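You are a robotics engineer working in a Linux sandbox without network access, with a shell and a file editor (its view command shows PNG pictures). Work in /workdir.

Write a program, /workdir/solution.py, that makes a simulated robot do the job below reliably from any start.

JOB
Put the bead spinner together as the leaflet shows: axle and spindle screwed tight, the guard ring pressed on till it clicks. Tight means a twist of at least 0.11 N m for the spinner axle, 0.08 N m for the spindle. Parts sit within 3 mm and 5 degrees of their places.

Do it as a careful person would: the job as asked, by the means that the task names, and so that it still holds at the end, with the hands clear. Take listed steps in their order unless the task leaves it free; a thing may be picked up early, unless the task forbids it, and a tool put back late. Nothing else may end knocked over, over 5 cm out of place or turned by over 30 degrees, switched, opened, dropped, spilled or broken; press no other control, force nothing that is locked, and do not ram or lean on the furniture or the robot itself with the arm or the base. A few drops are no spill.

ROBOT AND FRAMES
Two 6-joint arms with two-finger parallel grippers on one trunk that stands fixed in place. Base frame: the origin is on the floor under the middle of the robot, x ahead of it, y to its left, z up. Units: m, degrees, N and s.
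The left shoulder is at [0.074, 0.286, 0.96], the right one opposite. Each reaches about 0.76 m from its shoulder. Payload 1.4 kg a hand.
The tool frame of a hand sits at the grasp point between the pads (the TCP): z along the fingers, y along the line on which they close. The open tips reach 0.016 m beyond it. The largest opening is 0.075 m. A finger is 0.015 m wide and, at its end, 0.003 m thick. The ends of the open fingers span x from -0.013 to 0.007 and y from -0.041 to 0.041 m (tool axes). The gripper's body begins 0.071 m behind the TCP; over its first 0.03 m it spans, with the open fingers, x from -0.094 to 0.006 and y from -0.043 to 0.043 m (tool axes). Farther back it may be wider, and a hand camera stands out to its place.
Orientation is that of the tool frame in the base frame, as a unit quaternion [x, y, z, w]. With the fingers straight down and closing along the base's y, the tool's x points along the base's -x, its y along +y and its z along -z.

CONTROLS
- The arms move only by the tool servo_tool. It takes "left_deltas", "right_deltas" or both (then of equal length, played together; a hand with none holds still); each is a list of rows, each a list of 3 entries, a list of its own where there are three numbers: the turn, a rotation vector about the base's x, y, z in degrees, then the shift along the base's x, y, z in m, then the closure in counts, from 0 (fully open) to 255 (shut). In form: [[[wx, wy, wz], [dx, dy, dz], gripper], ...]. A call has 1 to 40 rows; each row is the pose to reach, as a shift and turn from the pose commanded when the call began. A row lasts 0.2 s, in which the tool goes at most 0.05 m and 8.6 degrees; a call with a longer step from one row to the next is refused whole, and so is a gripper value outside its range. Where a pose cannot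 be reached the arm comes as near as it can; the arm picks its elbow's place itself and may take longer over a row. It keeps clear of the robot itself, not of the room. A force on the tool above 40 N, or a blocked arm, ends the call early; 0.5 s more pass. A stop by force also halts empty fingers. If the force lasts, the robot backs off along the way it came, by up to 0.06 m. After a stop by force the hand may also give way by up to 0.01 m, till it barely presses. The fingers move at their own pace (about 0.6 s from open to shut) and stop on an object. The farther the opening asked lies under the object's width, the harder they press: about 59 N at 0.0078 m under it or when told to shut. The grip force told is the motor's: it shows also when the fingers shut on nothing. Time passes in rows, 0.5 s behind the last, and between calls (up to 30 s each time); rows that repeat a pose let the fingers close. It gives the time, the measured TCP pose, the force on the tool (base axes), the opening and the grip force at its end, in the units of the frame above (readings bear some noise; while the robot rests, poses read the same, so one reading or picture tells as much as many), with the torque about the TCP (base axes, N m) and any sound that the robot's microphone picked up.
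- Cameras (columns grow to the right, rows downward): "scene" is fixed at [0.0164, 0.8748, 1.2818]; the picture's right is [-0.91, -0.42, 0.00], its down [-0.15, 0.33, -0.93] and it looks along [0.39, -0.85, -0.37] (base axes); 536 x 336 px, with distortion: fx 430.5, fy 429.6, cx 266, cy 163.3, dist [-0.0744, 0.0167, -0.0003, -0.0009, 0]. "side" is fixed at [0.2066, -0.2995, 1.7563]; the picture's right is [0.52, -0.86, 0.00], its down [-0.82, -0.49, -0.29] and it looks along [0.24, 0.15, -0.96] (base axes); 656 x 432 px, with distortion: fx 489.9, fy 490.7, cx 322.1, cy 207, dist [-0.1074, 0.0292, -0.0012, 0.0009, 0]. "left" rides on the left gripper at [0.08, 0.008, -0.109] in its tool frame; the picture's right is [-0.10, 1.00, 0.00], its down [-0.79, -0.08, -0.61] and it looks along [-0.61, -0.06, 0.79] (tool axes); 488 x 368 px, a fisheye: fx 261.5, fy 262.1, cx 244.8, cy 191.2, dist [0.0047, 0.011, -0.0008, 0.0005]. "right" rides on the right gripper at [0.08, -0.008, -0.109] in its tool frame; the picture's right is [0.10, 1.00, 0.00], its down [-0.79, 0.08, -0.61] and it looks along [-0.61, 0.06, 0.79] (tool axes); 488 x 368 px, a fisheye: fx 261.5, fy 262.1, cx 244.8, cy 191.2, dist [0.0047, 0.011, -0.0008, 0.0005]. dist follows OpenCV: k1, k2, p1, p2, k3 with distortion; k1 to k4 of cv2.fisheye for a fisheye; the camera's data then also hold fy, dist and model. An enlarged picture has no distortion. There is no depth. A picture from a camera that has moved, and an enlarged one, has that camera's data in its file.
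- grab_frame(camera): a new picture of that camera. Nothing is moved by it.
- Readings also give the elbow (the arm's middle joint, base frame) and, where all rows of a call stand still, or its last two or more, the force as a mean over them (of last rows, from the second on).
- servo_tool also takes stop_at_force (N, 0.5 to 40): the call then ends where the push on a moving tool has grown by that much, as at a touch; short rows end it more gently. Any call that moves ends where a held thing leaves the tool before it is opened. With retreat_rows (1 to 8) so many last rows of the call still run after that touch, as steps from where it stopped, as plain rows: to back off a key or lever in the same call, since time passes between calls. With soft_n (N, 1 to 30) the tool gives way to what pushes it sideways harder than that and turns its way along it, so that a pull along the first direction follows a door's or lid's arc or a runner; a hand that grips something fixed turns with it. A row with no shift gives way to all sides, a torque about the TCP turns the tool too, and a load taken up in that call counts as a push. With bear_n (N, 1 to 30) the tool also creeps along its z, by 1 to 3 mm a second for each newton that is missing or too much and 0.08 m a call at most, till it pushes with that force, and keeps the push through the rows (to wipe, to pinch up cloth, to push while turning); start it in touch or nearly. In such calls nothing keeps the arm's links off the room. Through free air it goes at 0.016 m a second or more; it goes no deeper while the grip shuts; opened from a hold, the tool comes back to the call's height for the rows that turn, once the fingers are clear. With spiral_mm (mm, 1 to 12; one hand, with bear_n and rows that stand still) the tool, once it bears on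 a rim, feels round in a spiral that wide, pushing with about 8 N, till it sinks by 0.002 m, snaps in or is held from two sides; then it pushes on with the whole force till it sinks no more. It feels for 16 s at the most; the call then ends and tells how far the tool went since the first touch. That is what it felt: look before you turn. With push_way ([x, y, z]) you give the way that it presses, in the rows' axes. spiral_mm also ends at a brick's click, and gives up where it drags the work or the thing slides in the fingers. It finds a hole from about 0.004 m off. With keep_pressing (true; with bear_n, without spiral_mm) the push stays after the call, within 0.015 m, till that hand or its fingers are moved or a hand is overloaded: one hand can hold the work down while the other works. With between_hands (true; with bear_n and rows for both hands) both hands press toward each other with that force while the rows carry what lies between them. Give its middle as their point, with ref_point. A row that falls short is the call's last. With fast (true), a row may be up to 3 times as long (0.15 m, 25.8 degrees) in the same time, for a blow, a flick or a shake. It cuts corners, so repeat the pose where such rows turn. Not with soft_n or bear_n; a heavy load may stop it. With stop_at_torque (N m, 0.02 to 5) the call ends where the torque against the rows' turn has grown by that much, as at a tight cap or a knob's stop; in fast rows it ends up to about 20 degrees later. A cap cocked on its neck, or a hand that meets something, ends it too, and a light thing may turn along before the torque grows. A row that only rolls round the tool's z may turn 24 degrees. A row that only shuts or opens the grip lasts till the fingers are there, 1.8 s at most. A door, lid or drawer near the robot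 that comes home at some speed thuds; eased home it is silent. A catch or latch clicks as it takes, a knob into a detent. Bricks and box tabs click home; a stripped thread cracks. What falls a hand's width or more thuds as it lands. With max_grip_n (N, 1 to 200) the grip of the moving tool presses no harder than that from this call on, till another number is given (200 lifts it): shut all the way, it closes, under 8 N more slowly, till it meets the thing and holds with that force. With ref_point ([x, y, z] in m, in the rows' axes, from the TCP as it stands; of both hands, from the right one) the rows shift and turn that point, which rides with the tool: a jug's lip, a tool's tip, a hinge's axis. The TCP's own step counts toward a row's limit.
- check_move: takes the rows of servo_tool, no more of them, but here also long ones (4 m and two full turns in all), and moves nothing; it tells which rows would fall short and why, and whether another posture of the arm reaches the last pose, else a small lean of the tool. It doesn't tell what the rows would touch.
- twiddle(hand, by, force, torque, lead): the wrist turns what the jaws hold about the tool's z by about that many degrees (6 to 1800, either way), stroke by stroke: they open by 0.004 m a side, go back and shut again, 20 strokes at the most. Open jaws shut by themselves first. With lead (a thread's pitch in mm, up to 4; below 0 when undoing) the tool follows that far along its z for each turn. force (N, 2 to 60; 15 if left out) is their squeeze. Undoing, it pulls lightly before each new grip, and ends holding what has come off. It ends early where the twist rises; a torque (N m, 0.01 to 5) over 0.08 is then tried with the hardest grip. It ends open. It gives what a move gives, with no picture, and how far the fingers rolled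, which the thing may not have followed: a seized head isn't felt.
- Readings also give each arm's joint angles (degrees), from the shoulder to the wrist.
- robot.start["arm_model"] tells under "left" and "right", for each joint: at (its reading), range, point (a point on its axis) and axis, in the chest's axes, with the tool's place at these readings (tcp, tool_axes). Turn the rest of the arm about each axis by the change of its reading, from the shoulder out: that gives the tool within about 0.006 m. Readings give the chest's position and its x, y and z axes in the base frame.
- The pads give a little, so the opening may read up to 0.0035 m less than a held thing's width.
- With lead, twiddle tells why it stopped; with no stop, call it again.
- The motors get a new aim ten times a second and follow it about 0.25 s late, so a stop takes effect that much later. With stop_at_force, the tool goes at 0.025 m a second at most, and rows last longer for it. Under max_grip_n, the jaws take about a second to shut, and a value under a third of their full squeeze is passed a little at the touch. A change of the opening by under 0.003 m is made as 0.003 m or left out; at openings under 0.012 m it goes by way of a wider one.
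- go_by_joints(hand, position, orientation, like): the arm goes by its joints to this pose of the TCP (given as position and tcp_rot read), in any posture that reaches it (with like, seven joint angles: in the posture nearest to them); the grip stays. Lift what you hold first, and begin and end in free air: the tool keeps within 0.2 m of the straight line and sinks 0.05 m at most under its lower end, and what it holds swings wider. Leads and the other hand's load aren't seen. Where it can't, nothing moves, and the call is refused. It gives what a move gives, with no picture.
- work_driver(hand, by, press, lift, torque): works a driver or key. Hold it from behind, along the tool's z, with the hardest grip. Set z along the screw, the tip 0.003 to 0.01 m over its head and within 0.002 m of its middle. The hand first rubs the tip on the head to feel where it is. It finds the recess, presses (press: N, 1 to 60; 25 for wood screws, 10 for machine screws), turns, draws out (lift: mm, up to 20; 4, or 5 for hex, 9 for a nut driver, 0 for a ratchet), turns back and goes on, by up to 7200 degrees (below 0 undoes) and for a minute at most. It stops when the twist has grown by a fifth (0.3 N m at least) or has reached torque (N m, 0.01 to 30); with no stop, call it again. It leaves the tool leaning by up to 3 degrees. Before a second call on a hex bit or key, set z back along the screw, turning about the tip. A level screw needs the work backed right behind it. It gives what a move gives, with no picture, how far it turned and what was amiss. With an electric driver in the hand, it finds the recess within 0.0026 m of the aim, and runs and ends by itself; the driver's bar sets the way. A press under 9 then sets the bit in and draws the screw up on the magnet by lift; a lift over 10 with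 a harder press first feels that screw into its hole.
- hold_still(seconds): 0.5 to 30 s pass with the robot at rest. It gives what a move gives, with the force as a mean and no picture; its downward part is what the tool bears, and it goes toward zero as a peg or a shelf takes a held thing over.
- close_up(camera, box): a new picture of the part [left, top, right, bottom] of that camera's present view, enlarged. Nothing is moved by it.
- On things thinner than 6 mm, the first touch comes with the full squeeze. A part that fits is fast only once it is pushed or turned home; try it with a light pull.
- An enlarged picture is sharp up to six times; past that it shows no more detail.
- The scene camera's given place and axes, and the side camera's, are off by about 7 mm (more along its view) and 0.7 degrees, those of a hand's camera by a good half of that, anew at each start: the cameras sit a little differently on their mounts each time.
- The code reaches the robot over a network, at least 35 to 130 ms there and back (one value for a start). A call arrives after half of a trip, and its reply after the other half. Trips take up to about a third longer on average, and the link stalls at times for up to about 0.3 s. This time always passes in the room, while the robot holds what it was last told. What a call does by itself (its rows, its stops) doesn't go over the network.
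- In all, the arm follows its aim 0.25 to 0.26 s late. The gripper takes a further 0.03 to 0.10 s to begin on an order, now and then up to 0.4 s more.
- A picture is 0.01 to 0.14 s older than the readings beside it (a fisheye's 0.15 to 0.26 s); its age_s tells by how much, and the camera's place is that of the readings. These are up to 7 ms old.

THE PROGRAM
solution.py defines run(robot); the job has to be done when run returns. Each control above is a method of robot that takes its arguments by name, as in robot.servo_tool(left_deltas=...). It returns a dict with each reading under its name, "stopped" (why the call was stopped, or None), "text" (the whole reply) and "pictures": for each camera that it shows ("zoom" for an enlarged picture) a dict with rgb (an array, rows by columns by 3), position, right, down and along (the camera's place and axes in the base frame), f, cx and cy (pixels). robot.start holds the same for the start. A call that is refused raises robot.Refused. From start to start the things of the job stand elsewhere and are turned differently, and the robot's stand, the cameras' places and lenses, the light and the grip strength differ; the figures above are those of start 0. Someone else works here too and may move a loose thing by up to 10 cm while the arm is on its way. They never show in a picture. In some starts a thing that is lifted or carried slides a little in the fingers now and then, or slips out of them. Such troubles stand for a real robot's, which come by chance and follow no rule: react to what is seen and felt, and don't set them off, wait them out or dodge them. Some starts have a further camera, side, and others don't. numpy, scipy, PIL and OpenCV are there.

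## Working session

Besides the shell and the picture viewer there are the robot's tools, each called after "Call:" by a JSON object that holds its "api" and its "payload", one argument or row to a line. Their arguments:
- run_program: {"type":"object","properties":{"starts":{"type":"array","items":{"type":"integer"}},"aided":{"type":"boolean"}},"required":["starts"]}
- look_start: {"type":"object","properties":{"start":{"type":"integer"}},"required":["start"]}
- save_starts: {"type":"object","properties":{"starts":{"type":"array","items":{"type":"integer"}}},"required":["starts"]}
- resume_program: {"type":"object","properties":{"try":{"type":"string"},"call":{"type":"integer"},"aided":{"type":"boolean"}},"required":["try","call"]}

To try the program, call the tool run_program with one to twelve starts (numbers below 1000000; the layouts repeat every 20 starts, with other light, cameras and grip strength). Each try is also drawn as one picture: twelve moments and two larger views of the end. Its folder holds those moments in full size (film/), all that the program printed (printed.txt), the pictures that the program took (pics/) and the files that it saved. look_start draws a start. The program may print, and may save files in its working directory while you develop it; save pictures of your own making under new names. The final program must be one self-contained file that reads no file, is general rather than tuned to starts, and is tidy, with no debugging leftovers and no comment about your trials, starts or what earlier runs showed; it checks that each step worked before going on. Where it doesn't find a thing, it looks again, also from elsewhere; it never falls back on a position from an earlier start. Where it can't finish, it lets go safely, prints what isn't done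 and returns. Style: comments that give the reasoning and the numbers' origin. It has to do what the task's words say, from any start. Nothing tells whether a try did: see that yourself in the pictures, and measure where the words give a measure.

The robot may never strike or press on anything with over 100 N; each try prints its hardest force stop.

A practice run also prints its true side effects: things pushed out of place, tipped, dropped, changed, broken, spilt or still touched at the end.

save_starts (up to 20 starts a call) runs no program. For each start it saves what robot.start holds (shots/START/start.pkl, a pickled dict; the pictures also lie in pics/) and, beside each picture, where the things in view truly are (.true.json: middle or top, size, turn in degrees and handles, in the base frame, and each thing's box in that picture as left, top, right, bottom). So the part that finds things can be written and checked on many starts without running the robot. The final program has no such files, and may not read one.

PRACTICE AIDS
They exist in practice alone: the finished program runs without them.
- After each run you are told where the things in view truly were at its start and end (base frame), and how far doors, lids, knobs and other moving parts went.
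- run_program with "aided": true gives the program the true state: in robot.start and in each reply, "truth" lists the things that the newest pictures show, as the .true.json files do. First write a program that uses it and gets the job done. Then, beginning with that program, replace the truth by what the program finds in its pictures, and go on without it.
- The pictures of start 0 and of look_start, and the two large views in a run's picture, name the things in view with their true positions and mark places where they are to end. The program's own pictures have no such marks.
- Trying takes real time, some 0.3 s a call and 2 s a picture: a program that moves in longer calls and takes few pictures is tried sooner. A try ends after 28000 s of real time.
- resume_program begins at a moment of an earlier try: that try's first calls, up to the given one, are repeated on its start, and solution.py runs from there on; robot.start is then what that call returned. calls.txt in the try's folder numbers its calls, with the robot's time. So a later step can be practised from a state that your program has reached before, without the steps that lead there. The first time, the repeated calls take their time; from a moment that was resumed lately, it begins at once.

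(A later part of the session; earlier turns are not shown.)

View /workdir/v/c.png

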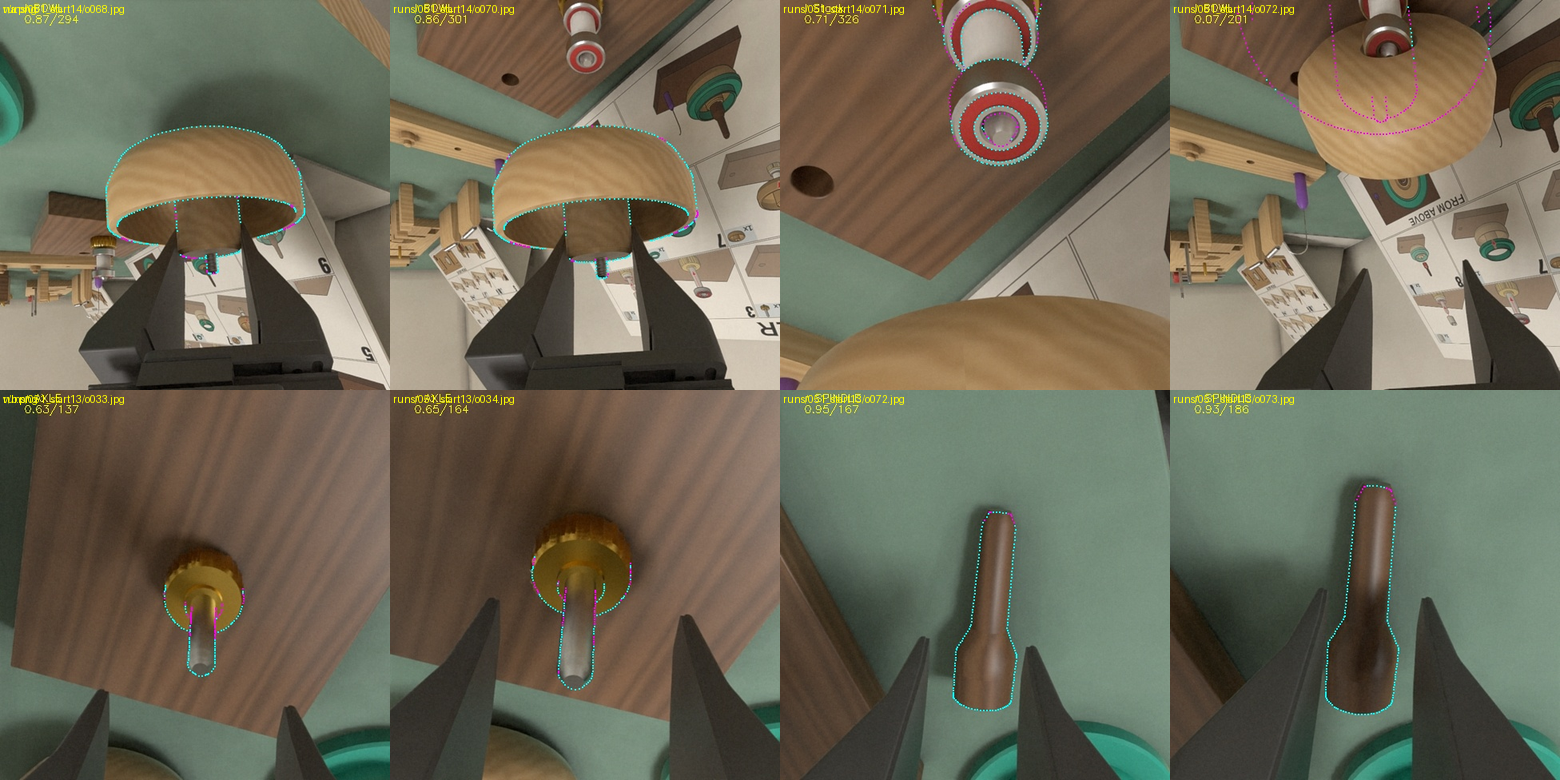

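```bash
cd /workdir; ls; wc -l src/*; cat src/h_job.py
```

```text
dev
ed.py
lg.sh
mk.sh
mont.py
ov.sh
pics
runs
shots
show.py
sm.py
solution.py
src
src_old1
src_old2
src_old3
st_bowl.pkl
st_bowlhover.pkl
st_collar.pkl
st_holding.pkl
st_hover.pkl
st_hover22.pkl
st_hover29.pkl
st_hover45.pkl
st_in.pkl
st_on22.pkl
st_on29.pkl
st_on45.pkl
st_open.pkl
st_pinched.pkl
st_prepress.pkl
st_pressed.pkl
st_ring.pkl
st_seated.pkl
st_sgrip.pkl
st_shover.pkl
st_speck0.pkl
st_stack.pkl
st_t0.pkl
st_t1.pkl
st_t2.pkl
start0
tr.py
v
   172 src/a_geometry.py
   375 src/b_vision.py
    50 src/c_parts.py
   312 src/d_hands.py
   156 src/e_finding.py
   177 src/f_bench.py
   434 src/g_handling.py
   335 src/h_job.py
  2011 total


# ---------------------------------------------------------------- the job

class Job(Bench):
    """The leaflet's steps. Each can be called again after a trouble, and goes on from where it is."""

    def __init__(self, robot):
        super().__init__(robot)
        self.robot = robot

    def holder_of(self, part, *how):
        """The hand that has the part; it is looked for and fetched if need be."""
        if not self.holder(part):
            self.locate(part)
            self.fetch(part, *how)
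        return self.holder(part)

    def locate(self, part):
        for _ in range(2):
            if self.place(part) is None:
                self.survey()
        if self.place(part) is None:
            raise Trouble(f"the {part.name} is not to be seen")
        return self.place(part)

    def mount(self, part, mark, mouth, sink, heights, release, proud, turn=None):
        """Put a part in (lengths in mm, as put_in has them), lower it till it is so far above its
        seat, let go, and see that it rests so proud of the seat."""
        hand = self.holder_of(part)
        if turn is None:
            turn = self.best_turn(hand, all_round(pose(part.seat + max(release, 5) * MM * Z)),
                                  (mouth + heights[0] - release) * MM)
        over = self.put_in(hand, turn, mark, part.seat + mouth * MM * Z, sink * MM, np.array(heights) * MM)
        if mouth - sink > release:
            hand.lower(over((release - mouth) * MM), 1.5, hand.held[:3, 3])
        self.leave(hand, part, part.opening, proud * MM)

    def leave(self, hand, part, opening, proud=0.0):
        """Let go of a part and check it. From higher up, a tall one's base is out of the picture."""
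        first = 0.012 if part.base else part.standoff
        self.let_go(hand, opening, first)
        self.confirm(hand, part, proud)
        if first < part.standoff:
            hand.go(raised(hand.meant, part.standoff - first))

    def on_axle(self):
        """What stands on the foot's insert so far, as a mark to steer by."""
        members = [part for part in (self.axle, *self.stack) if part.mounted]
        return Stack([(part.shape, part.seat[2] - self.axle.seat[2]) for part in members]), pose(self.axle.seat)

    def run_down(self, part, height, degrees, squeeze, push):
        """Turn a part down its thread stroke by stroke, holding it at this height (mm)."""
        grips = [grip((0, 0, height), lean, (0, 0, 9)) for lean in (10, 20, 30, 40, 50)]
        _, side, tool, stroke = self.space(part, push=push).longest_stroke(
            self.hands, self.place(part), grips, 0.028, 130)
        hand, place = self.approach(side, part, tool, 0.028)
        start = hand.meant
        for _ in range(int(np.ceil(degrees / stroke))):
            way = arc(start, place[:3, 3], -stroke)
            hand.queue_grip(0)
            hand.queue(way, -push * Z, PAD)
            hand.queue(way[-1:])
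            hand.queue_grip(part.width + 0.012)
            hand.queue(arc(way[-1], place[:3, 3], stroke))
        hand.play(max_grip_n=squeeze)
        self.leave(hand, part, 0.028)

    def tighten(self, hand, part, centre, stroke, step, push, twist, extra, gives=lambda: False):
        """Turn in small steps till the wrist feels this twist, then some steps more. What the
        joints' friction adds to the reading is first found with open fingers."""
        start, opening = hand.meant, hand.opening
        for _ in range(int(600 / stroke)):
            hand.follow(arc(start, centre, -4))
            idle, left = hand.twist(4), None
            hand.shut(60)
            if not hand.is_holding:
                raise Trouble(f"the fingers missed the {part.name}")
            for count in range(int((stroke - 4) / step)):
                hand.press(arc(hand.meant, centre, -step), push, PAD)
                if left is None and (hand.twist(1) - idle > twist - 0.03 and hand.twist(4) - idle > twist
                                     or count % 3 == 2 and gives()):
                    left = extra + 1
                left = left and left - 1
                if left == 0:
                    return
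            hand.open(opening)
            hand.follow(arc(hand.meant, centre, wrap(bearing_of(start[:3, 1]) - bearing_of(hand.meant[:3, 1]))))
            hand.go(start)
        part.proud = 2 * MM
        raise Trouble(f"the {part.name} does not get tight")

    def stand_axle_up(self):
        """A lying axle can only be taken across, and level fingers bring the camera down to the
        table. So it is let go aslant in the needle's wide hole, where it rights itself on its collar."""
        axle = self.axle
        grips = [grip((0, 0, 34), lean, (0, 0, 12)) for lean in range(62, 95, 6)]
        goals = [pose(NEEDLE_HOLE - 3 * MM * Z, rot(Z, heading) @ rot(Y, tilt))
                 for heading in range(0, 360, 15) for tilt in (5, 15, 25)]
        hand = self.holder_of(axle, grips, goals)
        self.put_in(hand, self.best_turn(hand, goals, 0.04), (FOOT, pose()), NEEDLE_HOLE, 3 * MM, [0.03, 0.01])
        self.let_go(hand, axle.opening, axle.standoff)
        axle.place = pose(carry(self.foot, NEEDLE_HOLE - 8.5 * MM * Z))

    def screw_in_axle(self):
        axle = self.axle
        if not axle.mounted:
            hand = self.holder(axle)
            if angle(hand.held[:3, 2], -Z) > 65 if hand else self.locate(axle)[2, 2] < 0.9:
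                self.stand_axle_up()
            self.mount(axle, (FOOT, pose()), 8.5, 3.8, (30, 8), 4.7, 4.7)
        if axle.proud:
            # The thread is 4.1 turns long. A light grip slips on the shaft when the collar has landed.
            self.run_down(axle, 37, 1620, 18, 6)
        # The collar gives the leverage, and 11 N on it hold the foot on the table up to 0.3 N m.
        grips = [grip((-2, 0, 12.5), lean, CORNER / MM) for lean in (10, 20, 30, 40)]
        _, side, tool, stroke = self.space(axle, push=11).longest_stroke(
            self.hands, raised(self.seat(axle), 5 * MM), grips, 0.045, 70)
        hand, place = self.approach(side, axle, raised(tool, -5 * MM), 0.045)
        heading = self.foot[:3, 0]

        def foot_turns():
            self.calibration.foot_may_have_moved(1 * MM, 3)
            return self.sight(hand)[1] and angle(self.foot[:3, 0], heading) > 4

        self.tighten(hand, axle, place[:3, 3], stroke, 5, 11, 0.2, 1, foot_turns)
        self.calibration.foot_may_have_moved(2 * MM, 2)
        self.leave(hand, axle, 0.045)

    def slide_on(self, part):
        # It is let go a little above its seat, where the fingertips still clear the collar.
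        mouth = (self.axle.seat[2] + AXLE.height - part.seat[2]) / MM
        self.mount(part, self.on_axle(), mouth, 5.5, (30, 8), 4, 0)

    def lay_spindle_ready(self):
        """Bowl and ring may leave no room to turn the spindle round, so that is done before."""
        self.locate(self.spindle)
        self.bowl.mounted = self.ring.mounted = True
        way = self.ways_to_fetch(self.spindle)
        self.bowl.mounted = self.ring.mounted = False
        if not way(self.spindle.place):
            self.lay_ready(self.spindle, way)

    def set_bowl(self):
        # The bowl hides the axle from close by. Its bore meets the upper bearing 30 mm above its seat.
        self.mount(self.bowl, self.on_axle(), 33, 10, (62,), 0, 0)

    def press_ring_on(self):
        ring = self.ring
        if not ring.mounted:
            self.mount(ring, (BOWL, pose(self.bowl.seat)), 6.6, 5.6, (45, 12), 1, 1)
        # The ends of both fingers press on the collar's rim, on the near side, where the arm is stiffer.
        end, opening = np.array([1, 0, 15.3]), 0.066
        grips = [grip((-21, 0, RING.height / MM + 6), lean, end) for lean in range(5, 35, 5)]
        space = self.space(ring, push=20)
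        _, side, tool = cheapest([(cost, side, tool) for side in self.hands for held in grips for cost, tool
                                  in space.ways(side, all_round(self.place(ring)), held, opening, ring.standoff)],
                                 "no arm has room over the guard ring")
        hand, _ = self.approach(side, ring, tool, opening)
        touch = raised(hand.meant, -6 * MM)
        hand.lower(touch, 2, end * MM)
        # The bowl rocks toward the hand under it, so a push along the bowl's axis leans away.
        for force in range(4, 35, 2):
            free = self.attempt(hand.press, [touch], force, end * MM, 0.15)
            ring.fast = "snap" in hand.reply["text"]
            if ring.fast or not free:
                break
        hand.queue([touch if free else hand.tool])
        hand.go(raised(touch, ring.standoff))
        if not ring.fast:
            raise Trouble("the guard ring did not click")
        self.confirm(hand, ring, 0.0)

    def screw_on_spindle(self):
        spindle, ring = self.spindle, self.ring
        if not spindle.mounted:
            self.mount(spindle, (RING, pose(ring.seat)), 11, 4.5, (40, 10), 6.5, 6)
        if spindle.proud:
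            # The thread is 6 turns long. Pressed down, the bowl's bearings drag more than it does.
            self.run_down(spindle, 51, 2500, 40, 9)
        # To tighten it, one hand brakes the bowl with 9 N on the ring's flange while the other turns.
        # Both lean far back, since the fingers' roots are wide.
        brakes = [grip((-45, 0, 11.5 + 5), lean, CORNER / MM) for lean in (55, 65)]
        grips = [grip((0, 0, 52), lean, (0, 0, 8)) for lean in (62, 72, 82)]
        space, plans = self.space(ring, push=9), []
        for side, held in itertools.product(self.hands, brakes):
            for cost, tool in space.ways(side, all_round(self.place(ring)), held, 0.01, ring.standoff):
                if cost < 6 and 45 < ARM_SIGN[side] * bearing_of(tool[:3, 2]) < 110:
                    # Either hand may be 0.01 m off before it has looked at its part.
                    beside = self.space(spindle, [carry(tool, gripper(0.01)) + 0.02 * way
                                                  for way in (X, -X, Y, -Y, Z, -Z)])
                    turn = beside.longest_stroke([OTHER[side]], self.place(spindle), grips, 0.034, 60,
                                                 spindle.standoff, apart_from=tool)
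                    plans += [(cost + turn[0], side, tool, *turn[2:])] if turn else []
        _, side, brake, tool, stroke = cheapest(plans, "the hands have no room to tighten the spindle")
        holder, _ = self.approach(side, ring, brake, 0.01)
        holder.lower(raised(holder.meant, -7 * MM), 9, CORNER, 0.3)
        hand, place = self.approach(OTHER[side], spindle, tool, 0.034, alone=False)
        # Past 0.16 N m the bowl slips in the ring, so some steps more do the thread no harm.
        self.tighten(hand, spindle, place[:3, 3], stroke, 4, 2, 0.11, 3)
        self.let_go(hand, 0.034, spindle.standoff)
        self.park(hand)
        holder.queue([holder.tool])
        holder.go(raised(holder.tool, ring.standoff))
        self.confirm(holder, spindle, 0.0)

    def see_hook(self):
        """How far the needle's hook is turned from the x axis of its place. The stem may hide it, and
        a printed line behind it may pass for wire, but neither happens from two sides at once."""
        needle, scores, tools = self.needle, 0, []
        while len(tools) < 3:
            hand = self.hand_over(carry(self.place(needle), STEM[-1]), tools)
            tools.append(hand.meant)
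            if needle.mounted:
                self.sight(hand)
            place = self.place(needle)
            doubt = rest_spread(NEEDLE, place, 6 * MM, 2 * MM) + spread(0, [1.5, 1.5, 0])
            fit = self.look(hand, NEEDLE, place, doubt, needle, carry(place, STEM[15]))
            if fit.support < 0.35:
                self.lose(needle)
            if not needle.mounted:
                needle.place = settled(NEEDLE, needle.rests, fit.pose)
            scores = scores + hook_scores(fit.view, fit.pose)
            best = HOOK_TURNS[scores.argmax()]
            off = wrap(HOOK_TURNS - best)
            if len(tools) > 1 and scores.max() > max(2, scores[abs(off) > 25].max() + 4):
                return best + np.average(off, weights=np.exp((scores - scores.max()) / 0.4) * (abs(off) < 12))
        raise Trouble("the needle's hook is not to be seen")

    def next_needle_move(self, hook):
        """The first of the moves that end with the needle in the foot and its hook along the foot's y.

        The hook must stay between the fingers or ahead of them, so one grip can't always turn it
        far enough. Gives side, grip, the grip's turn about the needle, whether it goes to the foot,
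        and the turn at which it ends. Turns are counted in tens of degrees."""
        needle, space = self.needle, self.space(self.needle)
        places = {True: self.seat(needle)} | ({} if needle.mounted else {False: needle.place})
        moves = []
        for side, held in itertools.product(self.hands, needle.grips):
            clear = [not in_gripper(carry(held @ pose(r=rot(Z, hook + 10 * k)), HOOK), needle.width, 1.5 * MM).any()
                     for k in range(36)]
            poses = [(cost, in_foot, k) for in_foot, place in places.items() for k, (cost, _) in enumerate(
                space.ways(side, all_round(place, range(0, 360, 10)), held, needle.opening, needle.standoff)) if cost < 3]
            moves += [(a[0] + b[0] + 1, clear, *a[1:], side, held, *b[1:]) for a in poses for b in poses
                      if b[1] > a[1] or b[1] == a[1] and places[a[1]][2, 2] > 0.9]

        @functools.cache
        def best(in_foot, turned_by, most):
            options = []
            for cost, clear, here, first, side, held, there, last in moves:
                if here == in_foot and clear[(turned_by - first) % 36]:
                    after = (turned_by + last - first) % 36
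                    if there and abs(wrap(hook + 10 * after - 90)) <= 5:
                        options.append((cost, side, held, first, there, last + wrap(90 - hook) / 10 - wrap(10 * after) / 10))
                    elif most > 1:
                        options.append((cost + (best(there, after, most - 1) or [np.inf])[0], side, held, first, there, last))
            return cheapest(options)

        return cheapest([best(needle.mounted, 0, 3) or [np.inf]], "no arm can turn the needle as it has to stand")[1:]

    def stand_needle(self):
        needle, turn = self.needle, None
        for _ in range(8):
            if self.holder(needle):
                self.mount(needle, (FOOT, pose()), 15.5, 7, (30, 8), 0, 0, turn)
            self.locate(needle)
            hook = self.see_hook()
            if needle.mounted and abs(wrap(hook - 90)) < 2.5:
                needle.fast = True
                return
            side, held, first, to_foot, last = self.next_needle_move(hook)
            tool = self.place(needle) @ pose(r=rot(Z, 10 * first)) @ inv(held)
            if to_foot and not needle.mounted:
                self.take(needle, side, tool, held, needle.width, needle.opening)
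                turn = self.foot[:3, :3] @ rot(Z, 10 * last)
            else:
                hand, place = self.approach(side, needle, tool, needle.opening)
                hand.shut(20)
                hand.follow(arc(hand.meant, place[:3, 3], wrap(10 * (last - first))))
                self.let_go(hand, needle.opening, needle.standoff)
        raise Trouble("the needle's hook does not stay as the leaflet shows it")

    def recover(self, keep):
        """Get the hands out into free air. A part that is still held is kept, or laid on the table."""
        self.calibration.foot_may_have_moved(4 * MM, 3)
        for hand in self.hands.values():
            hand.rows = []
            if hand.part and not hand.is_holding or not hand.part and hand.closure == 255:
                hand.open(min(hand.opening + 0.015, WIDEST))
                hand.part = None
            if hand.tool[2, 3] < 0.93:
                self.shunned.append((hand.side, hand.tool))
                hand.queue([hand.tool])
                hand.follow(sweep(hand.side, [hand.joints, overhead(hand.side, hand.tool, hand.tool[2, 3] + 0.05)]))
            if hand.part and not keep:
                self.put_aside(hand)

    def steps(self):
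        first, sleeve, second = self.stack
        return [("find the parts", self.survey), ("screw the axle in", self.screw_in_axle),
                ("slide the first bearing on", lambda: self.slide_on(first)),
                ("slide the sleeve on", lambda: self.slide_on(sleeve)),
                ("slide the second bearing on", lambda: self.slide_on(second)),
                ("lay the spindle ready", self.lay_spindle_ready),
                ("set the bowl on", self.set_bowl), ("press the guard ring on", self.press_ring_on),
                ("screw the spindle on", self.screw_on_spindle), ("stand the needle in the foot", self.stand_needle)]

    def attempt(self, action, *arguments):
        """Whether an action ran without trouble."""
        try:
            action(*arguments)
            return True
        except (Trouble, self.robot.Refused) as trouble:
            print("Trouble:", trouble)
            return False

    def do(self, step):
        self.shunned = []
        for count in range(6):
            if self.attempt(step):
                return True
            self.attempt(self.recover, count % 2 == 0)
            if count == 2:
                self.attempt(self.survey)
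        return False


def run(robot):
    job = Job(robot)
    left = job.steps()
    while left and job.do(left[0][1]):
        left.pop(0)
    for hand in job.hands.values():
        job.attempt(job.park, hand)
    print("Not done: " + "; ".join(name for name, _ in left) if left else "The bead spinner is put together.")
```

```bash
cd /workdir; cat src/g_handling.py
```

```text
# ---------------------------------------------------------------- taking and bringing things

class Bench:
    """The two hands, what they know of the things before them, and how they handle them."""

    def __init__(self, robot):
        self.calibration = Calibration()
        self.hands = {side: Hand(robot, side, self.calibration) for side in ARM_BASE}
        self.parts = kit()
        self.axle, *self.stack, self.bowl, self.ring, self.spindle, self.needle = self.parts
        self.rack, self.surveys = None, 0
        self.shunned = []              # (side, tool pose) at which the present step has gone wrong
        self.clutter, self.front, self.left = np.zeros((0, 3)), 0.0, 0.0

    # -- what is where

    @property
    def foot(self):
        return self.calibration.foot

    def seat(self, part):
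        return self.foot @ pose(part.seat)

    def place(self, part):
        return raised(self.seat(part), part.proud) if part.mounted else part.place

    def holder(self, part):
        return next((hand for hand in self.hands.values() if hand.part is part), None)

    def fixtures(self):
        foot = [(FOOT, self.foot)] if self.surveys else []
        if self.rack is None:
            return foot
        return foot + [(RACK, self.rack)] + [(PEG, self.rack @ pose(x * X)) for x in PEGS]

    def placed(self, but):
        return [part for part in self.parts if part is not but and self.place(part) is not None]

    def things(self, but=None):
        """(shape, pose) of all that is known to stand or lie about."""
        return self.fixtures() + [(part.shape, self.place(part)) for part in self.placed(but)]

    def space(self, but=None, more=(), push=0):
        return Space([self.clutter, *more]
                     + [carry(place, shape.surface(4 * MM)[0]) for shape, place in self.fixtures()]
                     + [carry(self.place(part), part.bulk) for part in self.placed(but)], push, self.shunned)

    def covers(self, hand, shapes, near, but=None):
        """What may hide these shapes at a point from a hand's camera."""
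        things = self.things(but) + ([(hand.part.shape, hand.tool @ hand.held)] if hand.part else [])
        return [(shape, place) for shape, place in things if shape not in shapes
                and np.linalg.norm(carry(place, shape.middle) - near) < shape.size / 2 + 0.09]

    # -- getting about

    def travel(self, hand, target):
        """Take the lowest way on which the hand, and the part in it, stay clear of everything."""
        side, start, other = hand.side, hand.meant, self.hands[OTHER[hand.side]]
        space = self.space(more=[carry(other.tool, gripper(round(other.opening, 3)))])

        def gap(tool):
            bulk = carry(tool @ hand.held, hand.part.bulk) if hand.part else tool[None, :3, 3]
            return min(space.clearance(tool, hand.opening), space.distance(bulk), bulk[:, 2].min() - TABLE)

        ends = [joints_for(side, start), joints_for(side, target)]
        if ends[1] is None:
            raise Trouble(f"the {side} arm cannot reach there")
        enough, ways = min(0.02, 0.8 * gap(start), 0.8 * gap(target)), []
        for lift in (None, 0, 0.03, 0.06, 0.1, 0.15, 0.21):
            over = [overhead(side, t, max(start[2, 3], target[2, 3]) + lift)
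                    for t in (start, target) if lift is not None]
            path = sweep(side, [ends[0], *over, ends[1]])
            ways.append((-min(gap(t) for a, b in zip([start] + path, path)
                              for t in straight(a, b, 0.02, 5)), path))
            if -ways[-1][0] >= enough:
                break
        hand.follow(cheapest(ways)[1])

    def park(self, hand):
        if np.linalg.norm((hand.meant - PARKED[hand.side])[:3, 3]) > 0.04:
            self.travel(hand, PARKED[hand.side])

    def use(self, side):
        """That hand, with the other one out of its way."""
        self.park(self.hands[OTHER[side]])
        return self.hands[side]

    # -- looking

    def sight(self, hand):
        """Fit the foot in the whole view, which tells where the hand really is."""
        view, calibration = hand.picture(), self.calibration
        if not hand.part:
            hand.find_mount(view.lens)
            view.mount = hand.mount

        def fit_foot():
            return Fit(view, FOOT, self.foot, calibration.foot_spread(hand),
                       self.covers(hand, [FOOT], self.foot[:3, 3]))

        def other_places():
            if self.surveys:
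                yield self.foot
            found = search([view], FOOT, [resting(FOOT)], rise=8 * MM)
            if found and found.merit > 0.5:
                # What is built on it hides the marks that tell the foot's ends apart.
                flipped = self.axle.mounted and found.pose[:3, 0] @ self.foot[:3, 0] < 0
                yield found.pose @ pose(r=rot(Z, 180 * flipped))

        # A foot that has slid along one of its sides still fits by half, so any doubt is followed up.
        fit = fit_foot() if self.surveys else None
        for place in other_places() if fit is None or fit.support < 0.8 else ():
            before = calibration.state.copy(), calibration.cov.copy()
            calibration.foot_is_near(place)
            anew = fit_foot()
            if anew.count > 40 and anew.support > max(0.6, fit.support + 0.1 if fit else 0):
                fit, self.surveys = anew, max(1, self.surveys)
            else:
                calibration.state, calibration.cov = before
        seen = fit is not None and fit.support > 0.55 and fit.count > 25
        if seen:
            calibration.observe(hand, fit)
        return view, seen

    def look(self, hand, shape, place, doubt, but=None, detail=None):
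        """Fit a shape in an enlarged picture of where it should be, or of one point of it."""
        middle = carry(place, shape.middle) if detail is None else detail
        size = 0.65 * shape.size if detail is None else 0.05
        view = hand.picture(middle, size + 2 * np.sqrt(doubt.diagonal()[:3].max()))
        own = [member for member, _ in shape.members] if isinstance(shape, Stack) else [shape]
        return Fit(view, shape, place, doubt, self.covers(hand, own, middle, but))

    def hand_over(self, point, unlike=()):
        """Bring a hand's camera over a point, as steeply as there is room for and from another side
        than these earlier tool poses, and give that hand."""
        space = self.space()
        _, side, tool = cheapest(
            [(space.cost(side, tool, WIDEST) + angle(tool[:3, 2], -Z) / 30, side, tool)
             for side in self.hands for turn in range(-75, 76, 25) for tool in lookouts(side, point, turn, 0.22)
             if all(angle(tool[:3, 1], earlier[:3, 1]) > 45 for earlier in unlike)], "no camera gets near enough")
        self.travel(self.use(side), tool)
        return self.hands[side]

    def inspect(self, part, hand=None):
        """See from close by just how a loose part rests. One that lies may have tipped, which hardly
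        shows from square to its axis, so a close call gets a look from another side."""
        shape, lies, tools, scores = part.shape, part.place[2, 2] < 0.9, [], 0
        rests = [rest for rest in part.rests
                 if (rest[2, 2] < 0.9) == lies and self.may_rest(shape, at_rest(shape, rest, part.place))]
        while rests and len(tools) < 3:
            middle = carry(part.place, shape.middle)
            hand = hand if hand and not tools else self.hand_over(middle, tools)
            tools.append(hand.meant)
            view = hand.picture(middle, shape.size)
            fits = [Fit(view, shape, place, rest_spread(shape, place, 7 * MM, 2 * MM))
                    for rest in rests for place in [at_rest(shape, rest, part.place)]]
            scores = scores + np.array([fit.support for fit in fits])
            best = scores.argmax()
            if scores[best] < 0.33 * len(tools):
                break
            part.place = at_rest(shape, rests[best], fits[best].pose)
            if np.sum(scores > scores[best] - 0.15) == 1 or len(tools) == 3:
                return
        self.lose(part)

    def survey(self):
        """Look over the table with both hands, from other places each time, and find everything."""
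        for x, y, heading in ((0.34, 0.06, -20), (0.34, -0.08, -35), (0.36, 0.2, 0), (0.42, 0.04, -30)):
            if not self.surveys:
                self.travel(self.use("left"), pose([x, y, 1.02], leaning(heading, 8)))
                self.sight(self.hands["left"])
        if not self.surveys:
            raise Trouble("the foot is not to be seen")
        views, change = [], (0, -20, 15)[(self.surveys - 1) % 3]
        self.surveys += 1
        for side, hand in self.hands.items():
            outward = -ARM_SIGN[side]
            for back, aside, turn in ((0.02, 0, -25), (0.06, 0.07, 35), (0.06, 0.18, 0)):
                point = self.foot[:3, 3] + [-back, outward * aside, 0]
                for tool in lookouts(side, point, outward * (turn + change), 0.33)[:1]:
                    self.travel(self.use(side), tool)
                    views.append((self.sight(hand)[0], self.foot))
        # Each view stands right against the foot as that was reckoned at the time.
        for view, foot_then in views:
            if np.linalg.norm(difference(foot_then, self.foot)[:3]) < 0.02:
                view.tool = self.foot @ inv(foot_then) @ view.tool
        self.find_all([view for view, _ in views])

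    def may_rest(self, shape, place):
        """Whether there is something under a part: the table, or else the foot or the rack."""
        lifted = carry(place, shape.surface(CELL)[0])[:, 2].min() > TABLE + 2 * MM
        outside = min((abs(carry(inv(at) @ place, shape.middle)) - board.half)[:2].max()
                      for board, at in self.fixtures() if isinstance(board, Block))
        return outside < 0.01 if lifted else outside > -0.01

    def find_all(self, views):
        """Find the rack and the loose parts, the big ones first: what is found is not taken twice."""
        loose = [part for part in self.parts if not part.mounted and not self.holder(part)]
        self.rack = None
        for part in loose:
            part.place = None
        fit = search(views, RACK, [resting(RACK)], self.things())
        if fit and fit.merit > 0.5:
            self.rack = squared(RACK, fit.pose)
            if self.rack[0, 0] < 0:                    # the needle's end is the far one
                self.rack = self.rack @ pose(r=rot(Z, 180))
        for part in sorted(loose, key=lambda part: (part.slot is not None, part.seat[2])):
            fit = self.find_in_rack(views, part) or search(views, part.shape, part.rests, [
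                (shape, place) for shape, place in self.things() if isinstance(shape, Lathe)], self.may_rest)
            if fit and fit.merit > 0.35:
                part.place = settled(part.shape, part.rests, fit.pose)
        self.clutter, self.front, self.left = clutter(views, self.things())

    def find_in_rack(self, views, part):
        if self.rack is not None and part.slot is not None:
            place = pose(carry(self.rack, part.slot))
            fits = [Fit(view, part.shape, place, rest_spread(part.shape, place, 3 * MM, 1.5 * MM),
                        [(RACK, self.rack)]) for view in views]
            for fit in fits:
                fit.merit = fit.support * ramp(fit.count, 6, 14)
            best = sorted(fits, key=lambda fit: fit.merit)[-2:]
            return best[1] if best[0].merit > 0.3 else None

    # -- taking

    def approach(self, side, part, tool, opening, alone=True):
        """Come down to a pose at a part, looking at it on the way. Gives the hand and the part's pose."""
        hand, place = self.use(side) if alone else self.hands[side], self.place(part)
        relative = inv(place) @ tool
        rocking = spread(0, [3, 3, 0], lever=0.035 * Z) if part.base else 0
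        hand.open(opening)
        self.travel(hand, raised(tool, part.standoff))
        for height, doubt in ((part.standoff, 7 * MM), (0.02, 3 * MM)):
            hand.settle(raised(place @ relative, height), 2 * MM)
            fit = self.look(hand, part.shape, place, rest_spread(part.shape, place, doubt, doubt / 2.5) + rocking, part)
            if fit.support < 0.25 or fit.surprise > 5:
                self.lose(part)
            middle = carry(fit.pose, part.shape.middle)
            place = (shifted(place, middle - carry(place, part.shape.middle)) if place[2, 2] > 0.9
                     else squared(part.shape, fit.pose))
        hand.settle(place @ relative, 1.2 * MM, 6 * MM)
        return hand, place

    @staticmethod
    def lose(part):
        part.place, part.mounted = None, part.mounted and part.fast
        raise Trouble(f"the {part.name} is not where it should be")

    def take(self, part, side, tool, held, width, opening):
        hand, _ = self.approach(side, part, tool, opening)
        hand.shut(30)
        miss = (hand.meant - hand.tool)[:3, 3]
        if miss[2] > 3.5 * MM:
            raise Trouble(f"the fingers may have taken what the {part.name} rests on as well")
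        part.place, part.mounted = None, False
        if not hand.holds(width):
            raise Trouble(f"the fingers missed the {part.name}")
        hand.part, hand.held_support = part, None
        hand.held = shifted(held, miss @ hand.tool[:3, :3] * [1, 0, 1])      # the pads centre it
        hand.go(raised(hand.tool, 0.035), 6 * MM)
        return hand

    def check_grip(self, hand):
        """See how the part sits in the fingers now. It may have slid, or swung between the pads."""
        def fit_near(place, slide, sway):
            return self.look(hand, hand.part.shape, place, spread(
                [slide, 0.7 * MM, slide], [1.5, sway, 1.5], hand.tool[:3, :3], place[:3, 3] - carry(hand.tool, PAD)))

        if not hand.is_holding:
            raise Trouble(f"the {hand.part.name} has slipped out of the fingers")
        fit = fit_near(hand.tool @ hand.held, *((1 * MM, 1.2) if hand.held_support else (2 * MM, 3)))
        if fit.support < 0.75 * (hand.held_support or 0.85) or fit.surprise > 3:
            anew = fit_near(fit_near(hand.tool @ hand.held, 6 * MM, 20).pose, 2 * MM, 3)
            fit = anew if anew.support > fit.support else fit
        if fit.support < 0.35:
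            raise Trouble(f"the {hand.part.name} is not as it should be in the fingers")
        hand.held, hand.held_support = inv(fit.view.tool) @ fit.pose, fit.support

    def let_go(self, hand, opening, height):
        hand.open(opening)
        hand.part = None
        hand.go(raised(hand.tool, height), 0.012)

    def ways_to_fetch(self, part, grips=None, goals=None):
        """A function that gives the cheapest (cost, side, tool pose, grip), if any, in which to take
        the part from a place and bring it to one of the goals, which are poses on the foot."""
        space = self.space(part)
        goals = [self.foot @ goal for goal in goals or all_round(pose(part.seat + 5 * MM * Z))]
        ends = [(cheapest(space.ways(side, goals, held, part.opening, 0.08)), side, held)
                for side in self.hands for held in grips or part.grips]

        def way(place):
            places = all_round(place) if place[2, 2] > 0.9 else all_round(place, ACROSS)
            return cheapest([(cost + end[0], side, tool, held) for end, side, held in ends if end
                             for cost, tool in space.ways(side, places, held, part.opening, part.standoff)])

        return way

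    def lay_ready(self, part, way):
        """See to it that there is a way to fetch a loose part, by laying it anew if need be."""
        if part.place[2, 2] < 0.9:
            self.inspect(part)
        for _ in range(3):
            if way(part.place):
                return
            self.lay_anew(part, lambda place: (way(place) or [np.inf])[0])
        raise Trouble(f"no arm can take the {part.name} as it has to be put in")

    def fetch(self, part, *how):
        way = self.ways_to_fetch(part, *how)
        self.lay_ready(part, way)
        return self.take(part, *way(part.place)[1:], part.width, part.opening)

    # -- laying down

    def free_places(self, part, near, rests):
        """Ways for a part to rest on the table, well clear of all else and of the edges."""
        spots = plan_grid(0.02).reshape(-1, 3)
        room = self.space(part).tree.query(spots + 0.01 * Z)[0] - part.shape.size / 2
        free = ((room > 8 * MM) & (spots[:, 0] > max(0.25, self.front + 0.04))
                & (spots[:, 0] < min(0.48, self.foot[0, 3] + 0.04)) & (spots[:, 1] < self.left - 0.05))
        merit = 6 * np.minimum(room, 0.03) - np.linalg.norm((spots - near)[:, :2], axis=1)
        chosen = []
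        for spot in spots[free][np.argsort(-merit[free])]:
            if len(chosen) < 5 and all(np.linalg.norm(spot - other) > 0.05 for other in chosen):
                chosen.append(spot)
        return [pose(spot * [1, 1, 0], rot(Z, heading)) @ rest
                for spot in chosen for rest in rests for heading in range(0, 360, 15)]

    def lay_anew(self, part, later):
        """Take a lying part and lay it where the cost of what comes later is least. Where it lies
        close to something, its other holds are tried, and then all with the fingers less open."""
        space, places = self.space(part), self.free_places(part, part.place[:3, 3], part.rests[:1])
        afters = [later(place) + 2 * np.linalg.norm((place - part.place)[:3, 3]) for place in places]
        for spare, (width, grips) in itertools.product((14, 6), part.holds if part.place[2, 2] < 0.9 else ()):
            opening = width + spare * MM
            takes = [(*way, side, held) for side in self.hands for held in grips for way in [
                cheapest(space.ways(side, all_round(part.place, ACROSS), held, opening, part.standoff))] if way]
            best = cheapest([(cost + space.cost(side, place @ inv(held), opening, 0.04) + 2 * after, side, tool, held, place)
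                             for place, after in zip(places, afters) if np.isfinite(after)
                             for cost, tool, side, held in takes])
            if best:
                return self.lay_down(self.take(part, *best[1:4], width, opening), best[4])
        raise Trouble(f"no arm has room at the {part.name}")

    def lay_down(self, hand, place):
        part = hand.part
        self.travel(hand, raised(place @ inv(hand.held), 0.035))
        tool = place @ inv(hand.held)
        hand.settle(raised(tool, 8 * MM), 2 * MM)
        hand.lower(raised(tool, -2 * MM), 1, PAD)
        self.let_go(hand, min(hand.opening + 20 * MM, WIDEST), part.standoff)
        part.place = place
        self.inspect(part, hand)

    def put_aside(self, hand):
        """Lay or stand what the hand holds on a free place. The fingertips may reach below it."""
        part, space = hand.part, self.space()
        rests = [raised(rest, 4 * MM) for rest in (part.rests[0], resting(part.shape))]
        self.lay_down(hand, cheapest(
            [(space.cost(hand.side, place @ inv(hand.held), hand.opening + 20 * MM, part.standoff), place)
             for place in self.free_places(part, hand.tool[:3, 3], rests)], "no place to lay it down")[1])

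    # -- putting in

    def best_turn(self, hand, goals, rise):
        """How the held part is turned at the best of these poses on the foot."""
        self.check_grip(hand)
        ways = self.space().ways(hand.side, [self.foot @ goal for goal in goals], hand.held, hand.part.opening, rise)
        return (cheapest(ways, f"the hand has no room to put the {hand.part.name} in")[1] @ hand.held)[:3, :3]

    def put_in(self, hand, turn, mark, mouth, sink, heights):
        """Bring the held part over a point on the foot, turned so, and lower it till it has gone in.

        The mark is what the camera steers by, as (shape, pose on the foot). The part's lower end
        goes in at the mouth, and has gone in if it sinks so far from there. The looks are taken
        from these heights above the mouth."""
        part, (shape, on_foot) = hand.part, mark
        entry = inv(on_foot) @ pose(mouth)

        def over(height, aside=0):
            return pose(carry(place, entry[:3, 3]) + height * Z + aside, turn) @ inv(hand.held)

        place = self.foot @ on_foot
        self.travel(hand, over(heights[0]))
        # In level fingers the camera loses sight of the foot, and the arm sags in another way.
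        doubt = spread(1.3 * MM, 0.5) if self.sight(hand)[1] else spread(4 * MM, 1.2)
        if np.linalg.norm((self.foot @ on_foot - place)[:3, 3]) > 0.02:
            raise Trouble("the foot has been moved")
        place, seen = self.foot @ on_foot, False
        ahead = unit((hand.tool[:3, 2] - hand.tool[:3, 0]) * [1, 1, 0])
        # A picture tells the distance worst, so misses are tried nearer and farther first.
        for along, across in ((0, 0), (1.4, 0), (-1.4, 0), (2.8, 0), (-2.8, 0), (0.7, 1.2), (-0.7, -1.2),
                              (0.7, -1.2), (-0.7, 1.2)):
            for height in heights:
                self.check_grip(hand)
                hand.settle(over(height))
                fit = self.look(hand, shape, place, doubt,
                                detail=carry(place, entry[:3, 3]) if shape is FOOT else None)
                if fit.support > (0.55 if shape is FOOT else 0.38) + 0.2 * (fit.surprise > 4):
                    place, seen, doubt = fit.pose, True, spread(1 * MM, 0.5)
            if not seen:
                raise Trouble(f"the place for the {part.name} is not to be seen")
            heights, aside = heights[-1:], (along * ahead + across * np.cross(Z, ahead)) * MM
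            hand.settle(over(2.5 * MM, aside), 0.6 * MM, 0.01)
            hand.lower(over(-sink, aside), 1.5, hand.held[:3, 3])
            if (hand.tool @ hand.held - place @ entry)[2, 3] < -0.6 * sink:
                return over
            hand.queue([hand.meant])
            hand.go(over(5 * MM, aside), 3 * MM)
        raise Trouble(f"the {part.name} does not go in")

    def confirm(self, hand, part, proud):
        """See that a part which was let go sits so far above its seat."""
        part.mounted, part.proud = True, proud
        limit = 4.5 * MM if self.sight(hand)[1] else 9 * MM
        place = self.place(part)
        if part.base:
            # The bowl rocks on its bearings, and with it all that it carries.
            base = self.place(part.base)
            fit = self.look(hand, part.base.shape, base, spread(limit, [2, 2, 0.01]), part.base)
            if fit.support > 0.5 and fit.count > 120:
                place, limit = fit.pose @ inv(base) @ place, 4.5 * MM
        fit = self.look(hand, part.shape, place, spread(limit / 2, [0.8, 0.8, 0.01]), part)
        if fit.support < 0.25:
            self.lose(part)
        # A screw that stays standing has caught: turning sets it right, and lifting takes the work along.
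        part.fast |= part.threaded
        off = np.linalg.norm(carry(fit.pose, part.bulk[:, 2:] * Z) - carry(place, part.bulk[:, 2:] * Z), axis=1)
        if not part.fast and off.max() > limit:
            part.mounted, part.place = False, squared(part.shape, fit.pose)
            raise Trouble(f"the {part.name} does not sit as it should")
```

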